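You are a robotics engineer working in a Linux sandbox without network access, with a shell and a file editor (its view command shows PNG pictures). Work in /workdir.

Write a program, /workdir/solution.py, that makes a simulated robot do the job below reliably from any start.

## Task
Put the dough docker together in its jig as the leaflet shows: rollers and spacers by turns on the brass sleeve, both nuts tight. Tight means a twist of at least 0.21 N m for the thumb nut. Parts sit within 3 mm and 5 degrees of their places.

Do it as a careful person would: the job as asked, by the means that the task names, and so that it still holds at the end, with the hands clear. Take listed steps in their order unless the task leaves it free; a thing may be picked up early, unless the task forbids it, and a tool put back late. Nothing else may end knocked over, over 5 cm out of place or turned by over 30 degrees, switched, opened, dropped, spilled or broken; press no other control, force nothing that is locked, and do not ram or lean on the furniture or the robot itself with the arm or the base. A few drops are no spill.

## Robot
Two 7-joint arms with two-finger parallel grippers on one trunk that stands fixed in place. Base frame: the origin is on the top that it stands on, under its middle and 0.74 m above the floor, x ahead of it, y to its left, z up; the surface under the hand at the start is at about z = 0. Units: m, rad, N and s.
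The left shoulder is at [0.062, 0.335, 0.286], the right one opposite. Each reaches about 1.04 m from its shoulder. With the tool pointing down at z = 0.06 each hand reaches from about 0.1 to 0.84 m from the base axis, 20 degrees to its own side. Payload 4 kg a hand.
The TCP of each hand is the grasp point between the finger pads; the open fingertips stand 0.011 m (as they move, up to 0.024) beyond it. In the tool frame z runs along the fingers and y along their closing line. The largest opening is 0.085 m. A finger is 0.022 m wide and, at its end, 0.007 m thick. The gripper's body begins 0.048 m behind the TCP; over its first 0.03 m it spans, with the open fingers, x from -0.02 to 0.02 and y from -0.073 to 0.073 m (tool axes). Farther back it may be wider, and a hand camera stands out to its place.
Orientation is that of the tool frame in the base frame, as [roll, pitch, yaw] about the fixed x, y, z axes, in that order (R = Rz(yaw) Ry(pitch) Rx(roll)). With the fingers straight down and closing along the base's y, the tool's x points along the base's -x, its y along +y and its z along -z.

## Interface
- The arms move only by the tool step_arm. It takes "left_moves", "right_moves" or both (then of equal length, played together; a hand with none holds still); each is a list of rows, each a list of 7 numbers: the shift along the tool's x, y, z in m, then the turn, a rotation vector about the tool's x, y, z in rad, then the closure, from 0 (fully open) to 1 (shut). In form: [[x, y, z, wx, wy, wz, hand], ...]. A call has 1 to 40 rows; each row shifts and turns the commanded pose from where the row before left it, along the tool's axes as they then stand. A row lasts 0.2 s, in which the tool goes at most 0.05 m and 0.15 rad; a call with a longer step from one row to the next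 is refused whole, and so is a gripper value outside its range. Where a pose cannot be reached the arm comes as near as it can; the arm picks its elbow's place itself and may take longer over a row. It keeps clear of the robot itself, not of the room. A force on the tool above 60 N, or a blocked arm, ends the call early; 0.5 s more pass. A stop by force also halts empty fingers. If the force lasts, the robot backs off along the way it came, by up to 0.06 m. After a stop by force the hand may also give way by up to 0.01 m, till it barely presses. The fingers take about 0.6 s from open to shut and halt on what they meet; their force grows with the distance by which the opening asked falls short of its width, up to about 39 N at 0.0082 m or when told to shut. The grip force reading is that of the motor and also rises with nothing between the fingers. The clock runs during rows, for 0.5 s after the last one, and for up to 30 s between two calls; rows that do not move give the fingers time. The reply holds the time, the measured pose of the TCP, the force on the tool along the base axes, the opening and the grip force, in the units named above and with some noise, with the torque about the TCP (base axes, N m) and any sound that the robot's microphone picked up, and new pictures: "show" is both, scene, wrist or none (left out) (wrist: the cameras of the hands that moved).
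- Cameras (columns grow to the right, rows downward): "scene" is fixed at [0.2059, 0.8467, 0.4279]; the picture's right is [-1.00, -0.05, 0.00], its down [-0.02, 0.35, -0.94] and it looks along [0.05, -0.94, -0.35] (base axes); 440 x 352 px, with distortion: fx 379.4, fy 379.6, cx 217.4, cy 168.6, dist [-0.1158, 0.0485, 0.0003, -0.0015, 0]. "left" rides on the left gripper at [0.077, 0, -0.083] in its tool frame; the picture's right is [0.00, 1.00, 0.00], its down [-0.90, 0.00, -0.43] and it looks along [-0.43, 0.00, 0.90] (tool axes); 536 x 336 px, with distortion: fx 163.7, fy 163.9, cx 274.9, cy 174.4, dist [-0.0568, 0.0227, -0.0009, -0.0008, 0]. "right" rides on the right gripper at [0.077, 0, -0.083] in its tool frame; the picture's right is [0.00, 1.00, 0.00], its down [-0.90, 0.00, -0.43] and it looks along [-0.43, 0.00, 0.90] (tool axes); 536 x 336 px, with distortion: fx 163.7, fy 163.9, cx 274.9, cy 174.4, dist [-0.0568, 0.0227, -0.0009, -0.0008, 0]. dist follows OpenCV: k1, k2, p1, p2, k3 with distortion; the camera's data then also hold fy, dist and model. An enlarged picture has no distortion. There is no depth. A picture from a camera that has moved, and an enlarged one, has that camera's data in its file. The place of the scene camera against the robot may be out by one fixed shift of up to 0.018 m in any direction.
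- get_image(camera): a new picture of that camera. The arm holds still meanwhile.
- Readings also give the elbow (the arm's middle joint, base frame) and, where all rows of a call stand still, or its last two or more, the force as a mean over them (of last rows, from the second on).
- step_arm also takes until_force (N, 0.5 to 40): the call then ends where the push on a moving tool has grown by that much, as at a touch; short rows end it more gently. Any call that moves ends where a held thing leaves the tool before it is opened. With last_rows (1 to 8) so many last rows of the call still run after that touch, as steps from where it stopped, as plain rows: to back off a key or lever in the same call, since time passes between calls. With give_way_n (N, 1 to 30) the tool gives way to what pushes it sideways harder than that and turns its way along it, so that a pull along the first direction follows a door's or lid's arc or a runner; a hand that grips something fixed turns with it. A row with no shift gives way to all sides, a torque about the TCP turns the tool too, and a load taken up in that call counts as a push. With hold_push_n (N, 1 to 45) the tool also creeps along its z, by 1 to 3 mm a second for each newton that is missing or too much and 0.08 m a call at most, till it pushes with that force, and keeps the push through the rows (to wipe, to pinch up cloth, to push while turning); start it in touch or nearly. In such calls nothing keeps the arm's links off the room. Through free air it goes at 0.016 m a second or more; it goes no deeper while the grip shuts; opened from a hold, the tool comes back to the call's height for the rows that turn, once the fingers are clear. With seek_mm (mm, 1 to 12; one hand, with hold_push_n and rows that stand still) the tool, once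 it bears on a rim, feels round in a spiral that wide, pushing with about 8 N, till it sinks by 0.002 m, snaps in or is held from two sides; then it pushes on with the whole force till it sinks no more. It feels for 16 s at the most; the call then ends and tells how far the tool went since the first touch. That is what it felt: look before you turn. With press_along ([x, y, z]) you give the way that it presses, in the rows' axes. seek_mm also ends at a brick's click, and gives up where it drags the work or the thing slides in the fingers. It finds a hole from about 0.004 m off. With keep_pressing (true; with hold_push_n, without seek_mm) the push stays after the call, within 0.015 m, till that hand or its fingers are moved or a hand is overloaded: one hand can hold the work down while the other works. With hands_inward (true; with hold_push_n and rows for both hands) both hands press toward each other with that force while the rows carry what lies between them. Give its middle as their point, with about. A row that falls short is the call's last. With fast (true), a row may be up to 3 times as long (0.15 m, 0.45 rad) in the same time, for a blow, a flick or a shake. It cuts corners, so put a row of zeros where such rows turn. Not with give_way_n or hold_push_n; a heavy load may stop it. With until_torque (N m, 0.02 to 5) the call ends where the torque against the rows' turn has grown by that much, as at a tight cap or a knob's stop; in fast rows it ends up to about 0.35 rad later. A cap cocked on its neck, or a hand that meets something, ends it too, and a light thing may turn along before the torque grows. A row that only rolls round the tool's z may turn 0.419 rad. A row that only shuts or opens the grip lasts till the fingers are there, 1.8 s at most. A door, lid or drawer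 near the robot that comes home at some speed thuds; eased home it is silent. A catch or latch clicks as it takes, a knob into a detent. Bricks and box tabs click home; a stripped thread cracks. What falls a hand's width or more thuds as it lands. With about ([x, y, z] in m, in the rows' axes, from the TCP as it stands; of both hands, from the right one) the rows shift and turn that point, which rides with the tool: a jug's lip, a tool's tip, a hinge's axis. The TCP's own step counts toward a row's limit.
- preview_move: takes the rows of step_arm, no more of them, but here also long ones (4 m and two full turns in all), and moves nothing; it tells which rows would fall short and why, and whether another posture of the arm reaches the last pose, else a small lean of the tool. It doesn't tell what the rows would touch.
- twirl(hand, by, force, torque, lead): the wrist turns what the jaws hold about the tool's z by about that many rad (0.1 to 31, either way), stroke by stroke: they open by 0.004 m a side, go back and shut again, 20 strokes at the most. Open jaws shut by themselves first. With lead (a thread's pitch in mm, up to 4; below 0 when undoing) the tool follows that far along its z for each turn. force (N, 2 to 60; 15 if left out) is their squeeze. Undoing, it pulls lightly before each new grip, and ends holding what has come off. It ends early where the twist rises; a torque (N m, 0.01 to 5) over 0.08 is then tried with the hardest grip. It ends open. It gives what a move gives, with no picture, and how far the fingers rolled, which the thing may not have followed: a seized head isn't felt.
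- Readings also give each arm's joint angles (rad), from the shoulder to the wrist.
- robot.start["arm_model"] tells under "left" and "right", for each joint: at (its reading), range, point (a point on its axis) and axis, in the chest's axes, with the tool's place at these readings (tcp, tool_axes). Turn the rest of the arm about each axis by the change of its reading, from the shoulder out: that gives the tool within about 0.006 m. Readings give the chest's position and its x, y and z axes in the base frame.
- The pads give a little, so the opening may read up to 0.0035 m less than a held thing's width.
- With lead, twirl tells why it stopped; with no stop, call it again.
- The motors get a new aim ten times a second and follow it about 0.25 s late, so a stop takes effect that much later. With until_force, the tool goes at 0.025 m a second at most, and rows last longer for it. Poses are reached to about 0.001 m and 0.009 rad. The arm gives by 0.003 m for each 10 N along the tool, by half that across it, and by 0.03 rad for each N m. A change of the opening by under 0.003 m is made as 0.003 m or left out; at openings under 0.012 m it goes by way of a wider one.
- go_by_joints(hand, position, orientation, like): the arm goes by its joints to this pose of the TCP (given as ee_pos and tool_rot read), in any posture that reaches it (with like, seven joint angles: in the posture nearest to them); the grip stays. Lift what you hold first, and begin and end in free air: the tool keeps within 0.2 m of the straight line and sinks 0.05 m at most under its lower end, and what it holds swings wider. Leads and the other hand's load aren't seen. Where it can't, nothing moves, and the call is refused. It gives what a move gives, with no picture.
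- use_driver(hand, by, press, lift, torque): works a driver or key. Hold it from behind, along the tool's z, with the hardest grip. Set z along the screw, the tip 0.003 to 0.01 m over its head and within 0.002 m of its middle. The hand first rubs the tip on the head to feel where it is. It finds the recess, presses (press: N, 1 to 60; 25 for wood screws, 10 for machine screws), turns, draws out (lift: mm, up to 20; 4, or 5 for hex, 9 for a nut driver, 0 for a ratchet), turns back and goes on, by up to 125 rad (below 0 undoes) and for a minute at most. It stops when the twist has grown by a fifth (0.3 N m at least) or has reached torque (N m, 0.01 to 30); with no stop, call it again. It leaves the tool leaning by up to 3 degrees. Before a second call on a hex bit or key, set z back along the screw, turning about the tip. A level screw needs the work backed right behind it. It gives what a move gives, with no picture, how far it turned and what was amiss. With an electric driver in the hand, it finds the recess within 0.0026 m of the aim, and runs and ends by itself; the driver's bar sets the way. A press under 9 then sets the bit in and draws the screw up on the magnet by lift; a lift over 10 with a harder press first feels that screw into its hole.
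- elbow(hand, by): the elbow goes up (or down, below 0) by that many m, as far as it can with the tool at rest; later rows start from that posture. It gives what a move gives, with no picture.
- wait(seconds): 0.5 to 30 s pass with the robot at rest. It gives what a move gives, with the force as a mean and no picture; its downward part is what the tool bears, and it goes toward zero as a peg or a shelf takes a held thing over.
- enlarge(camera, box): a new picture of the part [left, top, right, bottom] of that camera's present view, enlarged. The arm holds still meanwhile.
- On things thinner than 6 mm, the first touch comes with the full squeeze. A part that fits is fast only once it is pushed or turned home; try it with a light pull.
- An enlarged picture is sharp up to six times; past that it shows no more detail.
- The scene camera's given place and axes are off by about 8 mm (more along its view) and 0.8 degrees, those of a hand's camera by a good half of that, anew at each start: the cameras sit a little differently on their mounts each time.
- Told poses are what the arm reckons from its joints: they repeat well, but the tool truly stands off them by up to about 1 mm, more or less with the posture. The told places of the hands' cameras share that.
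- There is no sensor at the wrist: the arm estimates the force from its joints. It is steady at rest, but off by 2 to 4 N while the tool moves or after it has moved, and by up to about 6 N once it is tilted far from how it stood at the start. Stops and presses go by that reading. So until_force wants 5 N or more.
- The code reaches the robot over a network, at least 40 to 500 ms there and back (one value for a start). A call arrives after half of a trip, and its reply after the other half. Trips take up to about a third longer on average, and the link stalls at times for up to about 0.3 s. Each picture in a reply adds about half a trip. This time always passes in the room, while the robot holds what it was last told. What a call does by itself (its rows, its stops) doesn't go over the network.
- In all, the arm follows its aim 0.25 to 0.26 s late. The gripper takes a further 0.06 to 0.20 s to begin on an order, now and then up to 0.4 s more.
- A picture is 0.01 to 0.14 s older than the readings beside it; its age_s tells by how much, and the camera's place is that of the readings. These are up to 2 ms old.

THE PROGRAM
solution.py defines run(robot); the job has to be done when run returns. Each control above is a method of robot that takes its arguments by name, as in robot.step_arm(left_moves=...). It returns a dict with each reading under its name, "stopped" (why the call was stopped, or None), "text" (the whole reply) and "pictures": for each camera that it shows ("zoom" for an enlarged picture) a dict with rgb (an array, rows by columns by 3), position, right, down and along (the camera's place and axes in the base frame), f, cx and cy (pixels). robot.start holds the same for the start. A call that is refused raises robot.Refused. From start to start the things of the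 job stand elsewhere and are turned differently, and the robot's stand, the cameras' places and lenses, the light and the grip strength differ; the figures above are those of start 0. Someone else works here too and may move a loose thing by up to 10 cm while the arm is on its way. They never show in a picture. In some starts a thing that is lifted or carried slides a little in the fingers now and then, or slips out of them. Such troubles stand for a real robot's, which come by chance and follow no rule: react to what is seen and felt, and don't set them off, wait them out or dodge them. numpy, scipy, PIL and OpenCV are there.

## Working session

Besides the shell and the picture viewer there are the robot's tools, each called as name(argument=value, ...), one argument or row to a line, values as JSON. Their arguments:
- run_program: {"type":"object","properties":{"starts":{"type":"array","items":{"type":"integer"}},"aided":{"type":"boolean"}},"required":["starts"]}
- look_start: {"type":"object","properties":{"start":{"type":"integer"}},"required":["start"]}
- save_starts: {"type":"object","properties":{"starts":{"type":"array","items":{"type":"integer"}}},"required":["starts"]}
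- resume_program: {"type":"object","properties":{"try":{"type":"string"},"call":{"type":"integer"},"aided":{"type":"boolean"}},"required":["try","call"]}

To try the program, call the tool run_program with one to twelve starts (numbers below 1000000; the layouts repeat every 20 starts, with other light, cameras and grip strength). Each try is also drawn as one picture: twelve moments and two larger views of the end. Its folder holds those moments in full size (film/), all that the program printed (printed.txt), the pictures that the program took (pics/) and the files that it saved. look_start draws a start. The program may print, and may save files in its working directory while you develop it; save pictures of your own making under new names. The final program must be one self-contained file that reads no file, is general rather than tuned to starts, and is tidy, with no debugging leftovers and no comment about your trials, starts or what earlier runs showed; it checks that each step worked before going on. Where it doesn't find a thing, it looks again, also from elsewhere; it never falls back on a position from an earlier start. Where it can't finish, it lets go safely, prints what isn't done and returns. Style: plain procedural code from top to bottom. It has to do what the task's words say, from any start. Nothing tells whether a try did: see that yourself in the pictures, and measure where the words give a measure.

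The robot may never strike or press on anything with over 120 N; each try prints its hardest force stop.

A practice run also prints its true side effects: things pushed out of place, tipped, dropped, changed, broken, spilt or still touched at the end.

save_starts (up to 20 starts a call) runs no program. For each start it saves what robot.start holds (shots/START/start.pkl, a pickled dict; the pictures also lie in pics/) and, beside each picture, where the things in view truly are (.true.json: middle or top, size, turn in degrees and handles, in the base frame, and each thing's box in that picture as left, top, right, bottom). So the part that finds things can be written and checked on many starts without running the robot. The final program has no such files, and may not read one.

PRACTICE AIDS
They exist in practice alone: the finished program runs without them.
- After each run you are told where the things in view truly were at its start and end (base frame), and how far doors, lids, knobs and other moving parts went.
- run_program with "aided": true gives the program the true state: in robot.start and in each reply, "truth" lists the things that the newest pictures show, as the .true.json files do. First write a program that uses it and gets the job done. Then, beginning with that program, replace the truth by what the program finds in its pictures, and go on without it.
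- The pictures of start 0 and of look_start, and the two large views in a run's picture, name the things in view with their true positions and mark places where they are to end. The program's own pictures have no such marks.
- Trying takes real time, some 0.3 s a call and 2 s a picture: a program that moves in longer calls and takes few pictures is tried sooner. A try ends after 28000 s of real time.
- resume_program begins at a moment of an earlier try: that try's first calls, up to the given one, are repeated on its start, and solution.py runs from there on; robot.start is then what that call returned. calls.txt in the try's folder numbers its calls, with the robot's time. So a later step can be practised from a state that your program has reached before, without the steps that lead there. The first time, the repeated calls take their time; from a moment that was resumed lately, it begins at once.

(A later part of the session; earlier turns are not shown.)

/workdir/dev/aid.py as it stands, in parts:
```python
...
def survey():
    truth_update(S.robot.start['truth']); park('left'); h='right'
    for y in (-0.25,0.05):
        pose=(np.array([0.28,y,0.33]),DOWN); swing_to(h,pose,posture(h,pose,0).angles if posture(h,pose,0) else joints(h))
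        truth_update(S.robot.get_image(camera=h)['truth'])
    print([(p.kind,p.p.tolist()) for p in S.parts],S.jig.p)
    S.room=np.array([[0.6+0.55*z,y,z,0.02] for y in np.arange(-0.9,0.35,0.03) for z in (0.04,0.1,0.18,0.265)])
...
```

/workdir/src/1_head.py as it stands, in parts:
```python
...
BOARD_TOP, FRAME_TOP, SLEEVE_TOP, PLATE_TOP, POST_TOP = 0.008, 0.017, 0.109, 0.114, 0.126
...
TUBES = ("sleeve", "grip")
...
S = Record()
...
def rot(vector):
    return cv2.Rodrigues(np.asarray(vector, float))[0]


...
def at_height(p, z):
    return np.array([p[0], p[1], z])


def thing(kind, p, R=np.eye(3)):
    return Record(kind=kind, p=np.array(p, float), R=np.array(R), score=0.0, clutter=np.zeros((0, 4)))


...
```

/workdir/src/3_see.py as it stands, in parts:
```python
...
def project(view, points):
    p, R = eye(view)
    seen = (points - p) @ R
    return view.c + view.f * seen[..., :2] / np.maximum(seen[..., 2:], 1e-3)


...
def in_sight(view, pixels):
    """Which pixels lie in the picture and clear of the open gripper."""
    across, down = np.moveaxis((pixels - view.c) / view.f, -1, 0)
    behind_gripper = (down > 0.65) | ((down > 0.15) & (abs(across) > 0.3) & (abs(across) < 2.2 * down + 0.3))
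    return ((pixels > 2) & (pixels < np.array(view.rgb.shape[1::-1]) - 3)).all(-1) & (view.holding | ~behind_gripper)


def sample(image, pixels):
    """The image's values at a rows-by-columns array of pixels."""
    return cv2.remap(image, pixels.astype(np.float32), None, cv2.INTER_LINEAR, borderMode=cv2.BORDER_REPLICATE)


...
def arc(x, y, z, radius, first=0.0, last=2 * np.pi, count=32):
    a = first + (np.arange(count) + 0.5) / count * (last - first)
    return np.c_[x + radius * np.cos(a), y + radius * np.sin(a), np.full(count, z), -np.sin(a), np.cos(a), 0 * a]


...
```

run_program(
  starts=[44,45,46,47,50,53,55,57,43],
  aided=true,
)

```text
start 44: the program ran to its end; ended at 124 s after 66 calls; force stops 0; side effects: none; picture: runs/015_start44/film.png
truly, at the start (base frame, m): brass sleeve middle [0.312, 0.333, 0.054], turned 48.0 degrees; wooden grip middle [0.388, 0.083, 0.046], turned 119.0 degrees; pin roller middle [0.26, -0.215, 0.005], turned 72.0 degrees; pin roller middle [0.357, -0.119, 0.005], turned 58.0 degrees; pin roller middle [0.101, -0.044, 0.005], turned 126.0 degrees; pin roller middle [0.07, 0.091, 0.005], turned 145.0 degrees; green spacer middle [0.301, 0.051, 0.005], turned 166.0 degrees; green spacer middle [0.272, 0.009, 0.005], turned -40.0 degrees; green spacer middle [0.336, 0.112, 0.005], turned 106.0 degrees; green spacer middle [0.393, -0.006, 0.005], turned -21.0 degrees; side plate middle [0.402, 0.312, 0.021], turned 48.0 degrees; thumb nut middle [0.508, 0.146, 0.007], turned 122.0 degrees; thumb nut middle [0.595, 0.213, 0.007], turned 95.0 degrees; docker frame middle [0.247, 0.12, 0.069], turned 45.0 degrees; blue parts board middle [0.402, 0.312, 0.015], turned 48.0 degrees; almond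 ring middle [0.457, 0.521, 0.011], turned 45.0 degrees
truly, at the end (base frame, m): brass sleeve middle [0.312, 0.333, 0.054], turned 48.0 degrees; wooden grip middle [0.388, 0.083, 0.046], turned 119.0 degrees; pin roller middle [0.26, -0.215, 0.005], turned 72.0 degrees; pin roller middle [0.357, -0.119, 0.005], turned 58.0 degrees; pin roller middle [-0.062, -0.076, 0.005], turned 33.0 degrees; pin roller middle [0.101, -0.044, 0.005], turned 126.0 degrees; pin roller middle [0.07, 0.091, 0.005], turned 145.0 degrees; green spacer middle [0.301, 0.051, 0.005], turned 166.0 degrees; green spacer middle [0.272, 0.009, 0.005], turned -40.0 degrees; green spacer middle [0.336, 0.112, 0.005], turned 106.0 degrees; green spacer middle [0.393, -0.006, 0.005], turned -21.0 degrees; side plate middle [0.402, 0.312, 0.021], turned 48.0 degrees; thumb nut middle [0.508, 0.146, 0.007], turned 122.0 degrees; thumb nut middle [0.595, 0.213, 0.007], turned 95.0 degrees; docker frame middle [0.247, 0.12, 0.069], turned 45.0 degrees; blue parts board middle [0.402, 0.312, 0.015], turned 48.0 degrees
27.4 left [ 0.12 -0.18  0.  ] [ 0.12 -0.18  0.36] 2.36
27.4 None [-0.05 -0.01  0.  ] None None
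31.1 left [0.16 0.2  0.  ] [0.19 0.18 0.36] 2.36
33.8 left [0.33 0.04 0.  ] [0.33 0.03 0.36] 2.36
37.1 left [0.54 0.25 0.  ] [0.54 0.25 0.36] 2.36
40.0 left [0.37 0.42 0.  ] [0.37 0.42 0.36] 2.36
81.2 right [ 2.460e-01  1.196e-01 -1.000e-04] [ 1.07  3.51 -0.04  0.08 -0.13  0.22] 0.82
124.0 left [ 0.249   0.1214 -0.    ] [ 1.23 -2.49  4.37 -0.05 -0.21 -0.09] 0.79

start 45: the program ran to its end; ended at 153 s after 68 calls; force stops 0; side effects: none; picture: runs/015_start45/film.png
truly, at the start (base frame, m): brass sleeve middle [0.406, -0.265, 0.054], turned -91.0 degrees; wooden grip middle [0.143, -0.418, 0.013], turned 96.0 degrees; pin roller middle [0.204, 0.258, 0.005], turned 168.0 degrees; pin roller middle [0.106, 0.073, 0.005], turned -69.0 degrees; pin roller middle [0.399, 0.329, 0.005], turned -149.0 degrees; pin roller middle [0.446, -0.001, 0.005], turned -60.0 degrees; pin roller middle [0.325, 0.19, 0.005], turned -46.0 degrees; green spacer middle [0.355, 0.07, 0.005], turned -149.0 degrees; green spacer middle [0.218, 0.13, 0.005], turned -128.0 degrees; green spacer middle [0.127, -0.07, 0.005], turned 113.0 degrees; green spacer middle [0.191, -0.047, 0.005], turned -139.0 degrees; side plate middle [0.326, -0.309, 0.021], turned -91.0 degrees; thumb nut middle [0.154, -0.2, 0.007], turned -63.0 degrees; thumb nut middle [0.216, -0.326, 0.015], turned -101.0 degrees; almond ring middle [0.445, -0.492, 0.011], turned -90.0 degrees; ring cake leaflet middle [0.623, -0.57, 0.133], turned -90.0 degrees
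truly, at the end (base frame, m): brass sleeve middle [0.406, -0.265, 0.054], turned -91.0 degrees; wooden grip middle [0.143, -0.418, 0.013], turned 96.0 degrees; pin roller middle [0.204, 0.258, 0.005], turned 168.0 degrees; pin roller middle [0.106, 0.073, 0.005], turned -69.0 degrees; pin roller middle [0.399, 0.329, 0.005], turned -149.0 degrees; pin roller middle [0.446, -0.001, 0.005], turned -60.0 degrees; pin roller middle [0.325, 0.19, 0.005], turned -46.0 degrees; green spacer middle [0.355, 0.07, 0.005], turned -149.0 degrees; green spacer middle [0.218, 0.13, 0.005], turned -128.0 degrees; green spacer middle [0.127, -0.07, 0.005], turned 113.0 degrees; green spacer middle [0.191, -0.047, 0.005], turned -139.0 degrees; side plate middle [0.326, -0.309, 0.021], turned -91.0 degrees; thumb nut middle [0.154, -0.2, 0.007], turned -63.0 degrees; thumb nut middle [0.216, -0.326, 0.015], turned -101.0 degrees; docker frame middle [0.31, -0.06, 0.069], turned -90.0 degrees; blue parts board middle [0.326, -0.309, 0.015], turned -91.0 degrees
37.1 left [0.19 0.24 0.  ] [0.22 0.22 0.36] 0.0
40.8 left [0.43 0.24 0.  ] [0.43 0.24 0.36] 0.01
45.1 left [ 0.43 -0.06  0.  ] [ 0.43 -0.06  0.36] -0.0
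48.8 left [ 0.19 -0.06  0.  ] [ 0.19 -0.06  0.36] -0.0
53.2 left [ 0.19 -0.36  0.  ] [ 0.17 -0.25  0.36] -0.0
65.8 right [ 0.43 -0.36  0.  ] [ 0.43 -0.36  0.36] -0.53
102.1 right [ 3.124e-01 -5.880e-02 -3.000e-04] [ 4.7  -1.16 -3.53 -0.03 -0.25 -0.3 ] 0.8
151.7 left [ 3.076e-01 -6.160e-02 -3.000e-04] [ 0.31  2.35  1.28 -0.01  0.24 -0.68] 0.84

start 46: the program ran to its end; ended at 130 s after 68 calls; force stops 0; side effects: none; picture: runs/015_start46/film.png
truly, at the start (base frame, m): brass sleeve middle [0.461, -0.277, 0.054], turned -82.0 degrees; wooden grip middle [0.225, -0.206, 0.013], turned 11.0 degrees; pin roller middle [0.154, 0.156, 0.005], turned 177.0 degrees; pin roller middle [0.211, 0.053, 0.005], turned -40.0 degrees; pin roller middle [0.317, 0.227, 0.005], turned -167.0 degrees; pin roller middle [0.318, 0.072, 0.005], turned -179.0 degrees; pin roller middle [0.422, 0.14, 0.005], turned 160.0 degrees; green spacer middle [0.246, -0.063, 0.005], turned -135.0 degrees; green spacer middle [0.149, -0.044, 0.005], turned 108.0 degrees; green spacer middle [0.216, -0.129, 0.005], turned 24.0 degrees; green spacer middle [0.169, -0.209, 0.005], turned -65.0 degrees; side plate middle [0.388, -0.332, 0.021], turned -82.0 degrees; thumb nut middle [0.171, -0.269, 0.007], turned -76.0 degrees; thumb nut middle [0.215, -0.351, 0.007], turned 4.0 degrees; blue parts board middle [0.388, -0.332, 0.015], turned -82.0 degrees; docker leaflet middle [0.613, 0.072, 0.133], turned -86.0 degrees
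truly, at the end (base frame, m): brass sleeve middle [0.461, -0.277, 0.054], turned -82.0 degrees; wooden grip middle [0.225, -0.206, 0.013], turned 11.0 degrees; pin roller middle [0.154, 0.156, 0.005], turned 177.0 degrees; pin roller middle [0.211, 0.053, 0.005], turned -40.0 degrees; pin roller middle [0.317, 0.227, 0.005], turned -167.0 degrees; pin roller middle [0.318, 0.072, 0.005], turned -179.0 degrees; pin roller middle [0.422, 0.14, 0.005], turned 160.0 degrees; green spacer middle [0.246, -0.063, 0.005], turned -135.0 degrees; green spacer middle [0.149, -0.044, 0.005], turned 108.0 degrees; green spacer middle [0.216, -0.129, 0.005], turned 24.0 degrees; green spacer middle [0.169, -0.209, 0.005], turned -65.0 degrees; side plate middle [0.388, -0.332, 0.021], turned -82.0 degrees; thumb nut middle [0.171, -0.269, 0.007], turned -76.0 degrees; thumb nut middle [0.215, -0.351, 0.007], turned 4.0 degrees; docker frame middle [0.36, -0.11, 0.069], turned -90.0 degrees; blue parts board middle [0.388, -0.332, 0.015], turned -82.0 degrees
24.2 left [0.24 0.19 0.  ] [0.24 0.19 0.36] 0.0
27.5 left [0.48 0.19 0.  ] [0.48 0.19 0.36] 0.0
31.0 left [ 0.48 -0.11  0.  ] [ 0.46 -0.09  0.36] 0.0
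34.4 left [ 0.24 -0.11  0.  ] [ 0.24 -0.11  0.36] 0.0
37.7 left [ 0.24 -0.41  0.  ] [ 0.2  -0.24  0.36] 0.0
49.3 right [ 0.48 -0.41  0.  ] [ 0.48 -0.41  0.36] -0.52
83.8 right [ 3.604e-01 -1.089e-01 -1.000e-04] [ 0.73  1.08 -5.36 -0.12 -0.25  0.23] 0.85
129.5 left [ 0.3607 -0.1077 -0.    ] [ 3.67  0.78 -2.08 -0.27 -0.37 -0.09] 0.84

start 47: the program ran to its end; ended at 122 s after 68 calls; force stops 0; side effects: none; picture: runs/015_start47/film.png
truly, at the start (base frame, m): brass sleeve middle [0.451, -0.296, 0.054], turned -88.0 degrees; wooden grip middle [0.557, -0.12, 0.046], turned -119.0 degrees; pin roller middle [0.282, 0.149, 0.005], turned 34.0 degrees; pin roller middle [0.25, -0.004, 0.005], turned -42.0 degrees; pin roller middle [0.378, 0.22, 0.005], turned -36.0 degrees; pin roller middle [0.466, 0.016, 0.005], turned -104.0 degrees; pin roller middle [0.406, 0.127, 0.005], turned -100.0 degrees; green spacer middle [0.145, -0.052, 0.005], turned -75.0 degrees; green spacer middle [0.263, -0.14, 0.005], turned 70.0 degrees; green spacer middle [0.206, -0.092, 0.005], turned 164.0 degrees; side plate middle [0.372, -0.344, 0.021], turned -88.0 degrees; thumb nut middle [0.321, -0.319, 0.015], turned -22.0 degrees; thumb nut middle [0.299, -0.42, 0.015], turned 125.0 degrees; docker leaflet middle [0.663, 0.145, 0.133], turned -91.0 degrees; blue parts board middle [0.372, -0.344, 0.015], turned -88.0 degrees; docker frame middle [0.36, -0.11, 0.069], turned -90.0 degrees
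truly, at the end (base frame, m): brass sleeve middle [0.451, -0.296, 0.054], turned -88.0 degrees; wooden grip middle [0.557, -0.12, 0.046], turned -119.0 degrees; pin roller middle [0.282, 0.149, 0.005], turned 34.0 degrees; pin roller middle [0.25, -0.004, 0.005], turned -42.0 degrees; pin roller middle [0.378, 0.22, 0.005], turned -36.0 degrees; pin roller middle [0.466, 0.016, 0.005], turned -104.0 degrees; pin roller middle [0.406, 0.127, 0.005], turned -100.0 degrees; green spacer middle [0.145, -0.052, 0.005], turned -75.0 degrees; green spacer middle [0.263, -0.14, 0.005], turned 70.0 degrees; green spacer middle [0.206, -0.092, 0.005], turned 164.0 degrees; green spacer middle [0.111, -0.208, 0.005], turned 7.0 degrees; side plate middle [0.372, -0.344, 0.021], turned -88.0 degrees; thumb nut middle [0.321, -0.319, 0.015], turned -22.0 degrees; thumb nut middle [0.299, -0.42, 0.015], turned 125.0 degrees; docker frame middle [0.36, -0.11, 0.069], turned -90.0 degrees; blue parts board middle [0.372, -0.344, 0.015], turned -88.0 degrees
32.8 left [0.24 0.19 0.  ] [0.24 0.19 0.36] -0.0
35.1 left [0.48 0.19 0.  ] [0.48 0.19 0.36] -0.0
37.9 left [ 0.48 -0.11  0.  ] [ 0.46 -0.09  0.36] -0.0
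40.4 left [ 0.24 -0.11  0.  ] [ 0.24 -0.11  0.36] 0.0
42.7 left [ 0.24 -0.41  0.  ] [ 0.2  -0.24  0.36] 0.0
53.2 right [ 0.48 -0.41  0.  ] [ 0.48 -0.41  0.36] -0.52
82.0 right [ 3.603e-01 -1.102e-01 -2.000e-04] [-1.38 -3.87  2.26  0.02  0.3   0.39] 0.83
122.0 left [ 3.578e-01 -1.088e-01 -2.000e-04] [ 3.37 -0.44 -1.89 -0.04 -0.1   0.3 ] 0.82

start 50: the program ran to its end; ended at 139 s after 68 calls; force stops 0; side effects: none; picture: runs/015_start50/film.png
truly, at the start (base frame, m): brass sleeve middle [0.4, -0.25, 0.054], turned -90.0 degrees; wooden grip middle [0.601, -0.169, 0.046], turned -69.0 degrees; pin roller middle [0.183, 0.219, 0.005], turned 78.0 degrees; pin roller middle [0.22, 0.125, 0.005], turned 15.0 degrees; pin roller middle [0.306, 0.295, 0.005], turned -103.0 degrees; pin roller middle [0.419, 0.115, 0.005], turned -5.0 degrees; pin roller middle [0.328, 0.179, 0.005], turned 113.0 degrees; green spacer middle [0.198, -0.005, 0.005], turned 62.0 degrees; green spacer middle [0.126, 0.028, 0.005], turned 158.0 degrees; green spacer middle [0.216, -0.119, 0.005], turned -31.0 degrees; side plate middle [0.32, -0.295, 0.021], turned -90.0 degrees; thumb nut middle [0.231, -0.189, 0.012], turned -60.0 degrees; thumb nut middle [0.164, -0.238, 0.007], turned 46.0 degrees; almond ring middle [0.445, -0.492, 0.011], turned -90.0 degrees; blue parts board middle [0.32, -0.295, 0.015], turned -90.0 degrees; ring cake leaflet middle [0.624, -0.57, 0.133], turned -90.0 degrees
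truly, at the end (base frame, m): brass sleeve middle [0.4, -0.25, 0.054], turned -90.0 degrees; wooden grip middle [0.601, -0.169, 0.046], turned -69.0 degrees; pin roller middle [0.183, 0.219, 0.005], turned 78.0 degrees; pin roller middle [0.22, 0.125, 0.005], turned 15.0 degrees; pin roller middle [0.306, 0.295, 0.005], turned -103.0 degrees; pin roller middle [0.419, 0.115, 0.005], turned -5.0 degrees; pin roller middle [0.328, 0.179, 0.005], turned 113.0 degrees; green spacer middle [0.198, -0.005, 0.005], turned 62.0 degrees; green spacer middle [0.126, 0.028, 0.005], turned 158.0 degrees; green spacer middle [0.089, -0.146, 0.005], turned 147.0 degrees; green spacer middle [0.216, -0.119, 0.005], turned -31.0 degrees; side plate middle [0.32, -0.295, 0.021], turned -90.0 degrees; thumb nut middle [0.231, -0.189, 0.012], turned -60.0 degrees; thumb nut middle [0.164, -0.238, 0.007], turned 46.0 degrees; docker frame middle [0.31, -0.06, 0.069], turned -90.0 degrees; blue parts board middle [0.32, -0.295, 0.015], turned -90.0 degrees
25.4 left [0.19 0.24 0.  ] [0.22 0.22 0.36] 0.0
28.9 left [0.43 0.24 0.  ] [0.43 0.24 0.36] 0.0
32.9 left [ 0.43 -0.06  0.  ] [ 0.43 -0.06  0.36] 0.0
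36.5 left [ 0.19 -0.06  0.  ] [ 0.19 -0.06  0.36] 0.0
40.8 left [ 0.19 -0.36  0.  ] [ 0.17 -0.25  0.36] 0.0
54.2 right [ 0.43 -0.36  0.  ] [ 0.43 -0.36  0.36] -0.53
89.6 right [ 3.105e-01 -5.900e-02 -2.000e-04] [ 4.41 -2.08  2.61 -0.15  0.11 -0.  ] 0.83
137.9 left [ 3.086e-01 -6.180e-02 -2.000e-04] [ 4.74 -0.92 -2.28 -0.05  0.11  0.28] 0.81

start 53: the program ran to its end; ended at 117 s after 69 calls; force stops 0; side effects: none; picture: runs/015_start53/film.png
truly, at the start (base frame, m): brass sleeve middle [0.45, -0.3, 0.054], turned -90.0 degrees; wooden grip middle [0.25, -0.497, 0.027], turned 179.0 degrees; pin roller middle [0.196, 0.173, 0.005], turned 106.0 degrees; pin roller middle [0.119, -0.026, 0.005], turned -95.0 degrees; pin roller middle [0.405, 0.264, 0.005], turned 140.0 degrees; pin roller middle [0.328, 0.076, 0.005], turned -77.0 degrees; pin roller middle [0.458, 0.069, 0.005], turned -47.0 degrees; green spacer middle [0.189, 0.022, 0.005], turned 67.0 degrees; green spacer middle [0.216, -0.064, 0.005], turned 160.0 degrees; green spacer middle [0.275, -0.041, 0.005], turned -56.0 degrees; green spacer middle [0.143, -0.222, 0.005], turned -144.0 degrees; side plate middle [0.37, -0.345, 0.021], turned -90.0 degrees; thumb nut middle [0.25, -0.185, 0.007], turned -131.0 degrees; thumb nut middle [0.311, -0.4, 0.015], turned 87.0 degrees; docker leaflet middle [0.648, 0.036, 0.133], turned -88.0 degrees; blue parts board middle [0.37, -0.345, 0.015], turned -90.0 degrees
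truly, at the end (base frame, m): brass sleeve middle [0.45, -0.3, 0.054], turned -90.0 degrees; wooden grip middle [0.25, -0.497, 0.027], turned 179.0 degrees; pin roller middle [0.196, 0.173, 0.005], turned 106.0 degrees; pin roller middle [0.119, -0.026, 0.005], turned -95.0 degrees; pin roller middle [0.405, 0.264, 0.005], turned 140.0 degrees; pin roller middle [0.328, 0.076, 0.005], turned -77.0 degrees; pin roller middle [0.458, 0.069, 0.005], turned -47.0 degrees; green spacer middle [0.189, 0.022, 0.005], turned 67.0 degrees; green spacer middle [0.216, -0.064, 0.005], turned 160.0 degrees; green spacer middle [0.275, -0.041, 0.005], turned -56.0 degrees; green spacer middle [0.143, -0.222, 0.005], turned -144.0 degrees; side plate middle [0.37, -0.345, 0.021], turned -90.0 degrees; thumb nut middle [0.311, -0.4, 0.015], turned 87.0 degrees; docker frame middle [0.36, -0.11, 0.069], turned -90.0 degrees; blue parts board middle [0.37, -0.345, 0.015], turned -90.0 degrees; docker leaflet middle [0.648, 0.036, 0.133], turned -88.0 degrees
24.2 left [0.24 0.19 0.  ] [0.24 0.19 0.36] -0.0
26.8 left [0.48 0.19 0.  ] [0.48 0.19 0.36] -0.0
29.7 left [ 0.48 -0.11  0.  ] [ 0.46 -0.09  0.36] 0.0
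32.2 left [ 0.24 -0.11  0.  ] [ 0.24 -0.11  0.36] 0.0
34.8 left [ 0.24 -0.41  0.  ] [ 0.2  -0.24  0.36] 0.0
45.3 right [ 0.48 -0.41  0.  ] [ 0.48 -0.41  0.36] -0.53
75.7 right [ 3.612e-01 -1.094e-01 -2.000e-04] [ 2.11 -0.42 -9.09  0.19  0.34  0.31] 0.83
117.2 left [ 3.611e-01 -1.120e-01 -1.000e-04] [ 2.71 -3.79  6.62 -0.09  0.01  0.46] 0.79

start 55: the program ran to its end; ended at 131 s after 68 calls; force stops 0; side effects: none; picture: runs/015_start55/film.png
truly, at the start (base frame, m): brass sleeve middle [0.711, 0.092, 0.054], turned -8.0 degrees; wooden grip middle [0.758, 0.055, 0.054], turned 132.0 degrees; pin roller middle [0.179, -0.097, 0.005], turned 100.0 degrees; pin roller middle [0.325, -0.109, 0.005], turned -57.0 degrees; pin roller middle [0.165, 0.073, 0.005], turned 79.0 degrees; pin roller middle [0.329, 0.004, 0.005], turned -23.0 degrees; pin roller middle [0.275, 0.1, 0.005], turned 66.0 degrees; green spacer middle [0.399, -0.216, 0.005], turned -154.0 degrees; green spacer middle [0.572, -0.234, 0.005], turned -111.0 degrees; green spacer middle [0.458, -0.116, 0.005], turned -5.0 degrees; green spacer middle [0.566, -0.138, 0.005], turned -40.0 degrees; side plate middle [0.744, 0.006, 0.021], turned -8.0 degrees; thumb nut middle [0.657, -0.098, 0.015], turned 116.0 degrees; thumb nut middle [0.793, -0.213, 0.007], turned 9.0 degrees; docker leaflet middle [0.412, 0.265, 0.133], turned 1.0 degrees; docker frame middle [0.51, -0.04, 0.069], turned 0.0 degrees
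truly, at the end (base frame, m): brass sleeve middle [0.711, 0.092, 0.054], turned -8.0 degrees; wooden grip middle [0.758, 0.055, 0.054], turned 132.0 degrees; pin roller middle [0.179, -0.097, 0.005], turned 100.0 degrees; pin roller middle [0.325, -0.109, 0.005], turned -57.0 degrees; pin roller middle [0.165, 0.073, 0.005], turned 79.0 degrees; pin roller middle [0.329, 0.004, 0.005], turned -23.0 degrees; pin roller middle [0.275, 0.1, 0.005], turned 66.0 degrees; green spacer middle [0.399, -0.216, 0.005], turned -154.0 degrees; green spacer middle [0.572, -0.234, 0.005], turned -111.0 degrees; green spacer middle [0.458, -0.116, 0.005], turned -5.0 degrees; green spacer middle [0.566, -0.138, 0.005], turned -40.0 degrees; side plate middle [0.744, 0.006, 0.021], turned -8.0 degrees; thumb nut middle [0.657, -0.098, 0.015], turned 116.0 degrees; thumb nut middle [0.793, -0.213, 0.007], turned 9.0 degrees; docker frame middle [0.51, -0.04, 0.069], turned 0.0 degrees; blue parts board middle [0.744, 0.006, 0.015], turned -8.0 degrees
28.6 left [ 0.21 -0.16  0.  ] [ 0.21 -0.16  0.36] 1.57
32.1 left [0.21 0.08 0.  ] [0.21 0.08 0.36] 1.57
35.7 left [0.51 0.08 0.  ] [0.51 0.08 0.36] 1.57
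38.8 left [ 0.51 -0.16  0.  ] [ 0.46 -0.1   0.36] 1.57
41.3 left [ 0.81 -0.16  0.  ] [0.55 0.01 0.36] 1.57
43.9 left [0.81 0.08 0.  ] [0.62 0.15 0.36] 1.57
85.4 right [ 5.1e-01 -3.9e-02 -2.0e-04] [ 1.03  0.88  2.28 -0.22  0.14 -0.2 ] 0.85
130.1 left [ 0.5101 -0.042  -0.    ] [ 1.29 -1.16 10.41 -0.08 -0.43  0.09] 0.84

start 57: the program ran to its end; ended at 119 s after 68 calls; force stops 0; side effects: none; picture: runs/015_start57/film.png
truly, at the start (base frame, m): brass sleeve middle [0.342, -0.202, 0.054], turned -87.0 degrees; wooden grip middle [0.177, -0.094, 0.046], turned -99.0 degrees; pin roller middle [0.228, 0.245, 0.005], turned -56.0 degrees; pin roller middle [0.066, 0.187, 0.005], turned -31.0 degrees; pin roller middle [0.205, 0.364, 0.005], turned -130.0 degrees; pin roller middle [0.225, 0.13, 0.005], turned 72.0 degrees; pin roller middle [0.384, 0.157, 0.005], turned -42.0 degrees; green spacer middle [0.138, 0.067, 0.005], turned -83.0 degrees; green spacer middle [0.188, 0.0, 0.005], turned 88.0 degrees; green spacer middle [0.088, 0.059, 0.005], turned 42.0 degrees; green spacer middle [0.107, -0.071, 0.005], turned 169.0 degrees; side plate middle [0.265, -0.252, 0.021], turned -87.0 degrees; thumb nut middle [0.137, -0.227, 0.012], turned 84.0 degrees; thumb nut middle [0.172, -0.302, 0.015], turned 9.0 degrees; docker leaflet middle [0.544, 0.21, 0.133], turned -89.0 degrees; docker frame middle [0.26, -0.01, 0.069], turned -90.0 degrees
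truly, at the end (base frame, m): brass sleeve middle [0.342, -0.202, 0.054], turned -87.0 degrees; wooden grip middle [0.177, -0.094, 0.046], turned -99.0 degrees; pin roller middle [0.228, 0.245, 0.005], turned -56.0 degrees; pin roller middle [0.066, 0.187, 0.005], turned -31.0 degrees; pin roller middle [0.205, 0.364, 0.005], turned -130.0 degrees; pin roller middle [0.225, 0.13, 0.005], turned 72.0 degrees; pin roller middle [0.384, 0.157, 0.005], turned -42.0 degrees; green spacer middle [0.138, 0.067, 0.005], turned -83.0 degrees; green spacer middle [0.188, 0.0, 0.005], turned 88.0 degrees; green spacer middle [0.088, 0.059, 0.005], turned 42.0 degrees; green spacer middle [0.107, -0.071, 0.005], turned 169.0 degrees; side plate middle [0.265, -0.252, 0.021], turned -87.0 degrees; thumb nut middle [0.137, -0.227, 0.012], turned 84.0 degrees; thumb nut middle [0.172, -0.302, 0.015], turned 9.0 degrees; docker frame middle [0.26, -0.01, 0.069], turned -90.0 degrees; blue parts board middle [0.265, -0.252, 0.015], turned -87.0 degrees
21.1 left [0.14 0.29 0.  ] [0.24 0.24 0.36] 0.0
23.5 left [0.38 0.29 0.  ] [0.38 0.29 0.36] 0.52
26.6 left [ 0.38 -0.01  0.  ] [ 0.38 -0.01  0.36] -0.0
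29.5 left [ 0.14 -0.01  0.  ] [ 0.14 -0.01  0.36] 0.0
33.2 left [ 0.14 -0.31  0.  ] [ 0.13 -0.25  0.36] 0.0
35.6 left [ 0.38 -0.31  0.  ] [ 0.32 -0.19  0.36] 0.0
75.7 right [ 2.601e-01 -1.060e-02 -1.000e-04] [ 1.74 -1.34 -0.38  0.26 -0.37 -0.14] 0.82
118.9 left [ 0.259  -0.0118 -0.    ] [ 4.35  1.78 -2.56 -0.08 -0.61 -0.12] 0.83

start 43: the program ran to its end; ended at 119 s after 69 calls; force stops 0; side effects: none; picture: runs/015_start43/film.png
truly, at the start (base frame, m): brass sleeve middle [0.422, -0.259, 0.054], turned -91.0 degrees; wooden grip middle [0.27, -0.325, 0.054], turned -137.0 degrees; pin roller middle [0.156, 0.249, 0.005], turned 65.0 degrees; pin roller middle [0.103, 0.097, 0.005], turned -93.0 degrees; pin roller middle [0.348, 0.258, 0.005], turned -27.0 degrees; pin roller middle [0.433, -0.003, 0.005], turned 178.0 degrees; pin roller middle [0.392, 0.142, 0.005], turned -176.0 degrees; green spacer middle [0.258, 0.077, 0.005], turned -149.0 degrees; green spacer middle [0.199, 0.078, 0.005], turned 138.0 degrees; green spacer middle [0.175, 0.001, 0.005], turned -5.0 degrees; green spacer middle [0.178, -0.171, 0.005], turned -153.0 degrees; side plate middle [0.341, -0.302, 0.021], turned -91.0 degrees; thumb nut middle [0.256, -0.218, 0.015], turned 37.0 degrees; thumb nut middle [0.128, -0.261, 0.007], turned 87.0 degrees; docker leaflet middle [0.6, 0.258, 0.133], turned -87.0 degrees; blue parts board middle [0.341, -0.302, 0.015], turned -91.0 degrees
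truly, at the end (base frame, m): brass sleeve middle [0.422, -0.259, 0.054], turned -91.0 degrees; wooden grip middle [0.27, -0.325, 0.054], turned -137.0 degrees; pin roller middle [0.156, 0.249, 0.005], turned 65.0 degrees; pin roller middle [0.103, 0.097, 0.005], turned -93.0 degrees; pin roller middle [0.348, 0.258, 0.005], turned -27.0 degrees; pin roller middle [0.433, -0.003, 0.005], turned 178.0 degrees; pin roller middle [0.392, 0.142, 0.005], turned -176.0 degrees; green spacer middle [0.258, 0.077, 0.005], turned -149.0 degrees; green spacer middle [0.199, 0.078, 0.005], turned 138.0 degrees; green spacer middle [0.175, 0.001, 0.005], turned -5.0 degrees; green spacer middle [0.178, -0.171, 0.005], turned -153.0 degrees; side plate middle [0.341, -0.302, 0.021], turned -91.0 degrees; thumb nut middle [0.256, -0.218, 0.015], turned 37.0 degrees; thumb nut middle [0.128, -0.261, 0.007], turned 87.0 degrees; docker frame middle [0.31, -0.06, 0.069], turned -90.0 degrees; blue parts board middle [0.341, -0.302, 0.015], turned -91.0 degrees
24.6 left [0.19 0.24 0.  ] [0.22 0.22 0.36] -0.0
27.1 left [0.43 0.24 0.  ] [0.43 0.24 0.36] -0.0
30.1 left [ 0.43 -0.06  0.  ] [ 0.43 -0.06  0.36] -0.0
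32.7 left [ 0.19 -0.06  0.  ] [ 0.19 -0.06  0.36] -0.0
35.9 left [ 0.19 -0.36  0.  ] [ 0.17 -0.25  0.36] -0.0
46.9 right [ 0.43 -0.36  0.  ] [ 0.43 -0.36  0.36] -0.53
76.6 right [ 3.091e-01 -6.000e-02 -1.000e-04] [-0.8   2.45 -3.98  0.4   0.46 -0.18] 0.82
118.9 left [ 3.111e-01 -6.030e-02 -1.000e-04] [-0.55  1.11  0.73 -0.22  0.17 -0.33] 0.83
```

```bash
cd /workdir
cat > off.py <<'E'
import glob,pickle,sys,os,time
import numpy as np, cv2
G={}
def load_src():
    t='\n\n'.join(open(f).read() for f in sorted(glob.glob('/workdir/src/*.py')))
    exec(compile(t,'src','exec'),globals())
load_src()
KINDS={'brass sleeve':'sleeve','wooden grip':'grip','pin roller':'roller','green spacer':'spacer','side plate':'plate','thumb nut':'nut'}
def surveys(): return sorted(glob.glob('/workdir/runs/01[45]_start*/survey.pkl'),key=lambda f:f.split('start')[1])
def load(f,calib=True):
    d=pickle.load(open(f,'rb')); vars(S).clear()
    S.mount=d['mount']; S.mount_error={h:(e.copy() if calib else e*0) for h,e in d['err'].items()}
    S.jig=thing('jig',*d['jig']); S.parts=[]; S.room=np.zeros((0,4)); S.stack_top=FRAME_TOP; S.held={}; S.arms={h:Record(**a) for h,a in d['arms'].items()}; S.placed=[]; S.cleared=[]
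    views=[]; truth=[]
    for v in d['views']:
        r=Record(**v); r.tone=np.log(r.rgb.astype(np.float32)+25); r.tensors={}; views.append(r)
        for t in v['truth']:
            if not any(o['name']==t['name'] and o['centre']==t['centre'] for o in truth): truth.append(t)
    return views,truth
def save_grid(name,ims,cols,scale=1.0):
    ims=[cv2.resize(i,None,fx=scale,fy=scale,interpolation=cv2.INTER_AREA) if scale!=1 else i for i in ims]
    h=max(i.shape[0] for i in ims); w=max(i.shape[1] for i in ims)
    out=np.zeros((h*((len(ims)+cols-1)//cols),w*cols,3),np.uint8)
    for k,i in enumerate(ims): out[k//cols*h:k//cols*h+i.shape[0],k%cols*w:k%cols*w+i.shape[1]]=i
    cv2.imwrite(name,out[:,:,::-1])
E
python3 - <<'E'
from off import *
v,t=load('runs/015_start50/survey.pkl'); print([(x.tag,round(x.f),x.rgb.shape) for x in v])
save_grid('v/a.png',[x.rgb for x in v if x.tag=='tile']+[x.rgb for x in v if x.tag=='first']+[v[4].rgb],3,0.8)
E
```

```text
[('first', 156, (332, 536, 3)), ('first', 156, (332, 536, 3)), ('wide', 156, (332, 536, 3)), ('tile', 351, (332, 536, 3)), ('wide', 156, (332, 536, 3)), ('tile', 376, (332, 536, 3)), ('wide', 156, (332, 536, 3)), ('tile', 376, (332, 536, 3)), ('wide', 156, (332, 536, 3)), ('tile', 375, (332, 536, 3)), ('wide', 156, (332, 536, 3)), ('tile', 388, (332, 536, 3)), ('wide', 156, (332, 536, 3)), ('tile', 228, (332, 536, 3))]
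```

View /workdir/v/a.png

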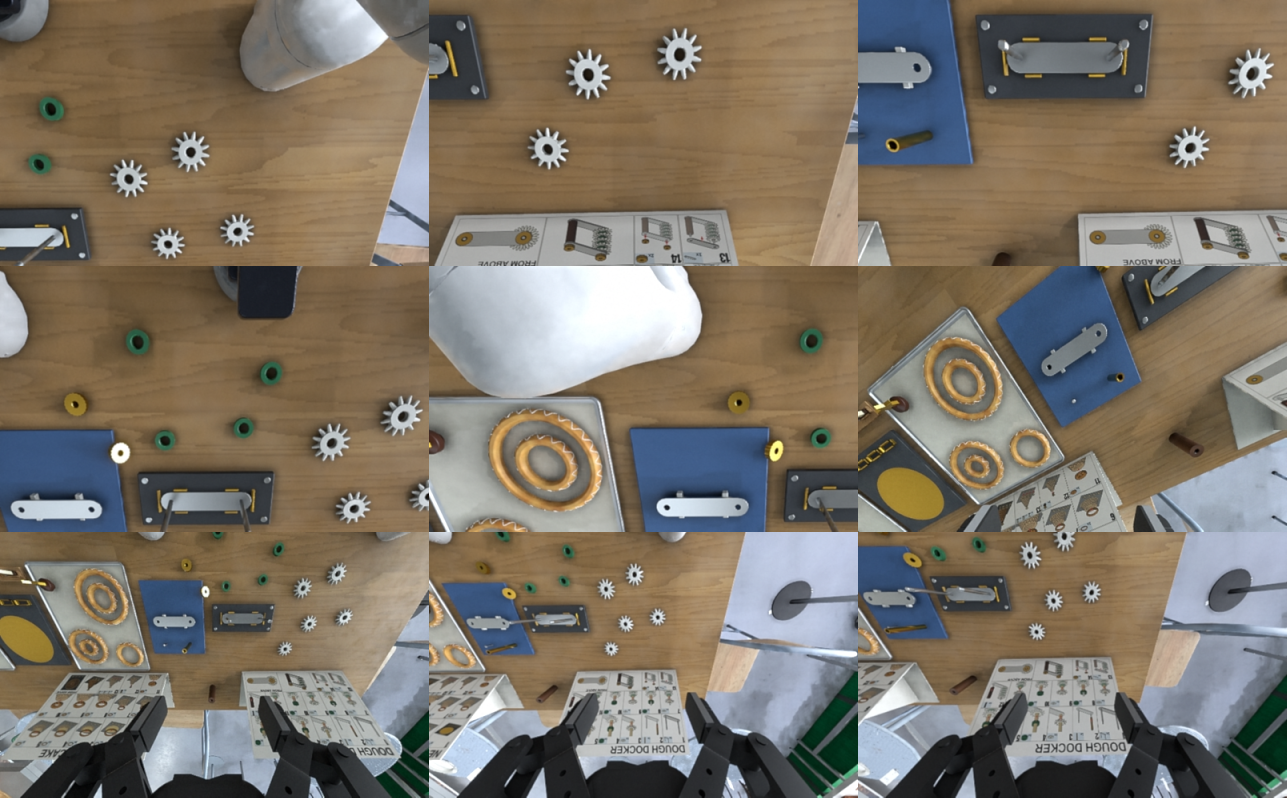

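```bash
cd /workdir && cat > col.py <<'E'
from off import *
def feats(v):
    t=cv2.GaussianBlur(np.log(v.rgb.astype(np.float32)+8),(0,0),0.8)
    f=np.dstack([t[...,1],t[...,0]-t[...,1],t[...,2]-t[...,1]])
    woody=(f[...,1]>0.08)&(f[...,2]<-0.12)
    return f,np.median(f[woody],0),woody.mean()
acc={}
for fn in surveys():
    views,truth=load(fn); ws=[]
    for v in views:
        f,w,fr=feats(v); ws.append(w)
        if v.tag!='tile': continue
        for t in truth:
            k=KINDS.get(t['name']); c=np.array(t['centre'])
            if t['name']=='blue parts board': k='blue'; pts=np.array([at_height(c,.008)+rot(np.radians(t['yaw'])*Z)@[a,b,0] for a in(-.1,.1) for b in (-.06,-.04,.04)])
            elif t['name']=='docker frame': k='jig'; pts=np.array([at_height(c,.012)+rot(np.radians(t['yaw'])*Z)@[a,b,0] for a in(-.05,0,.05) for b in (-.034,.034)])
            elif k is None: continue
            elif k=='plate': pts=np.array([c+rot(np.radians(t['yaw'])*Z)@[a,0,0.002] for a in (-.03,0,.03)])
            elif k in TUBES:
                pts=c+np.outer([-.02,0,.02],Z if c[2]>.04 else 0*Z)
            else: pts=c+arc(0,0,.005,{'roller':.013,'spacer':.0115,'nut':.01}[k],count=8)[:,:3]
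            px=project(v,pts)
            if in_sight(v,px).all(): acc.setdefault(k,[]).append(np.median(sample(f,px[None])[0],0)-w)
    print(fn[14:16],np.round(np.min(ws,0),2),np.round(np.max(ws,0),2))
for k,a in acc.items():
    a=np.array(a); print(k,len(a),*[f"{n}{np.round(np.percentile(a[:,i],[0,5,50,95,100]),2)}" for i,n in enumerate('Luv')])
E
python3 col.py
```

```text
01 [ 4.78  0.16 -0.32] [ 5.06  0.2  -0.25]
01 [ 4.61  0.19 -0.48] [ 5.03  0.27 -0.31]
01 [ 4.78  0.18 -0.36] [ 5.01  0.2  -0.3 ]
01 [ 4.91  0.16 -0.28] [ 5.26  0.18 -0.24]
01 [ 4.61  0.21 -0.33] [ 4.84  0.24 -0.27]
01 [ 4.68  0.17 -0.33] [ 4.82  0.2  -0.27]
01 [ 4.62  0.19 -0.39] [ 4.97  0.21 -0.32]
01 [ 4.78  0.23 -0.37] [ 5.05  0.26 -0.32]
01 [ 4.7   0.19 -0.36] [ 4.88  0.23 -0.27]
01 [ 4.8   0.13 -0.32] [ 5.02  0.23 -0.25]
roller 109 L[0.04 0.48 0.57 0.67 0.8 ] u[-0.29 -0.25 -0.22 -0.2  -0.18] v[0.24 0.28 0.32 0.42 0.47]
spacer 77 L[-0.15 -0.11 -0.    0.13  0.28] u[-0.97 -0.94 -0.77 -0.59 -0.52] v[-0.01  0.    0.04  0.11  0.15]
sleeve 21 L[-0.81 -0.77 -0.69 -0.43 -0.39] u[-0.45 -0.43 -0.23 -0.1  -0.09] v[-0.24 -0.21  0.06  0.43  0.43]
jig 22 L[-0.64 -0.62 -0.52 -0.35 -0.19] u[-0.29 -0.28 -0.25 -0.24 -0.22] v[0.32 0.36 0.38 0.45 0.5 ]
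grip 21 L[-1.22 -1.05 -0.67 -0.36 -0.33] u[0.03 0.05 0.13 0.22 0.25] v[-0.11 -0.09  0.1   0.19  0.23]
plate 30 L[0.05 0.1  0.58 0.72 0.79] u[-0.34 -0.31 -0.23 -0.17 -0.15] v[0.27 0.29 0.34 0.46 0.5 ]
nut 45 L[-0.59 -0.53  0.07  0.67  0.87] u[-0.25 -0.21 -0.01  0.04  0.1 ] v[-0.67 -0.65 -0.56  0.02  0.28]
blue 12 L[-0.34 -0.34 -0.23  0.03  0.13] u[-0.21 -0.21 -0.19 -0.17 -0.17] v[0.23 0.28 0.37 0.39 0.39]
```

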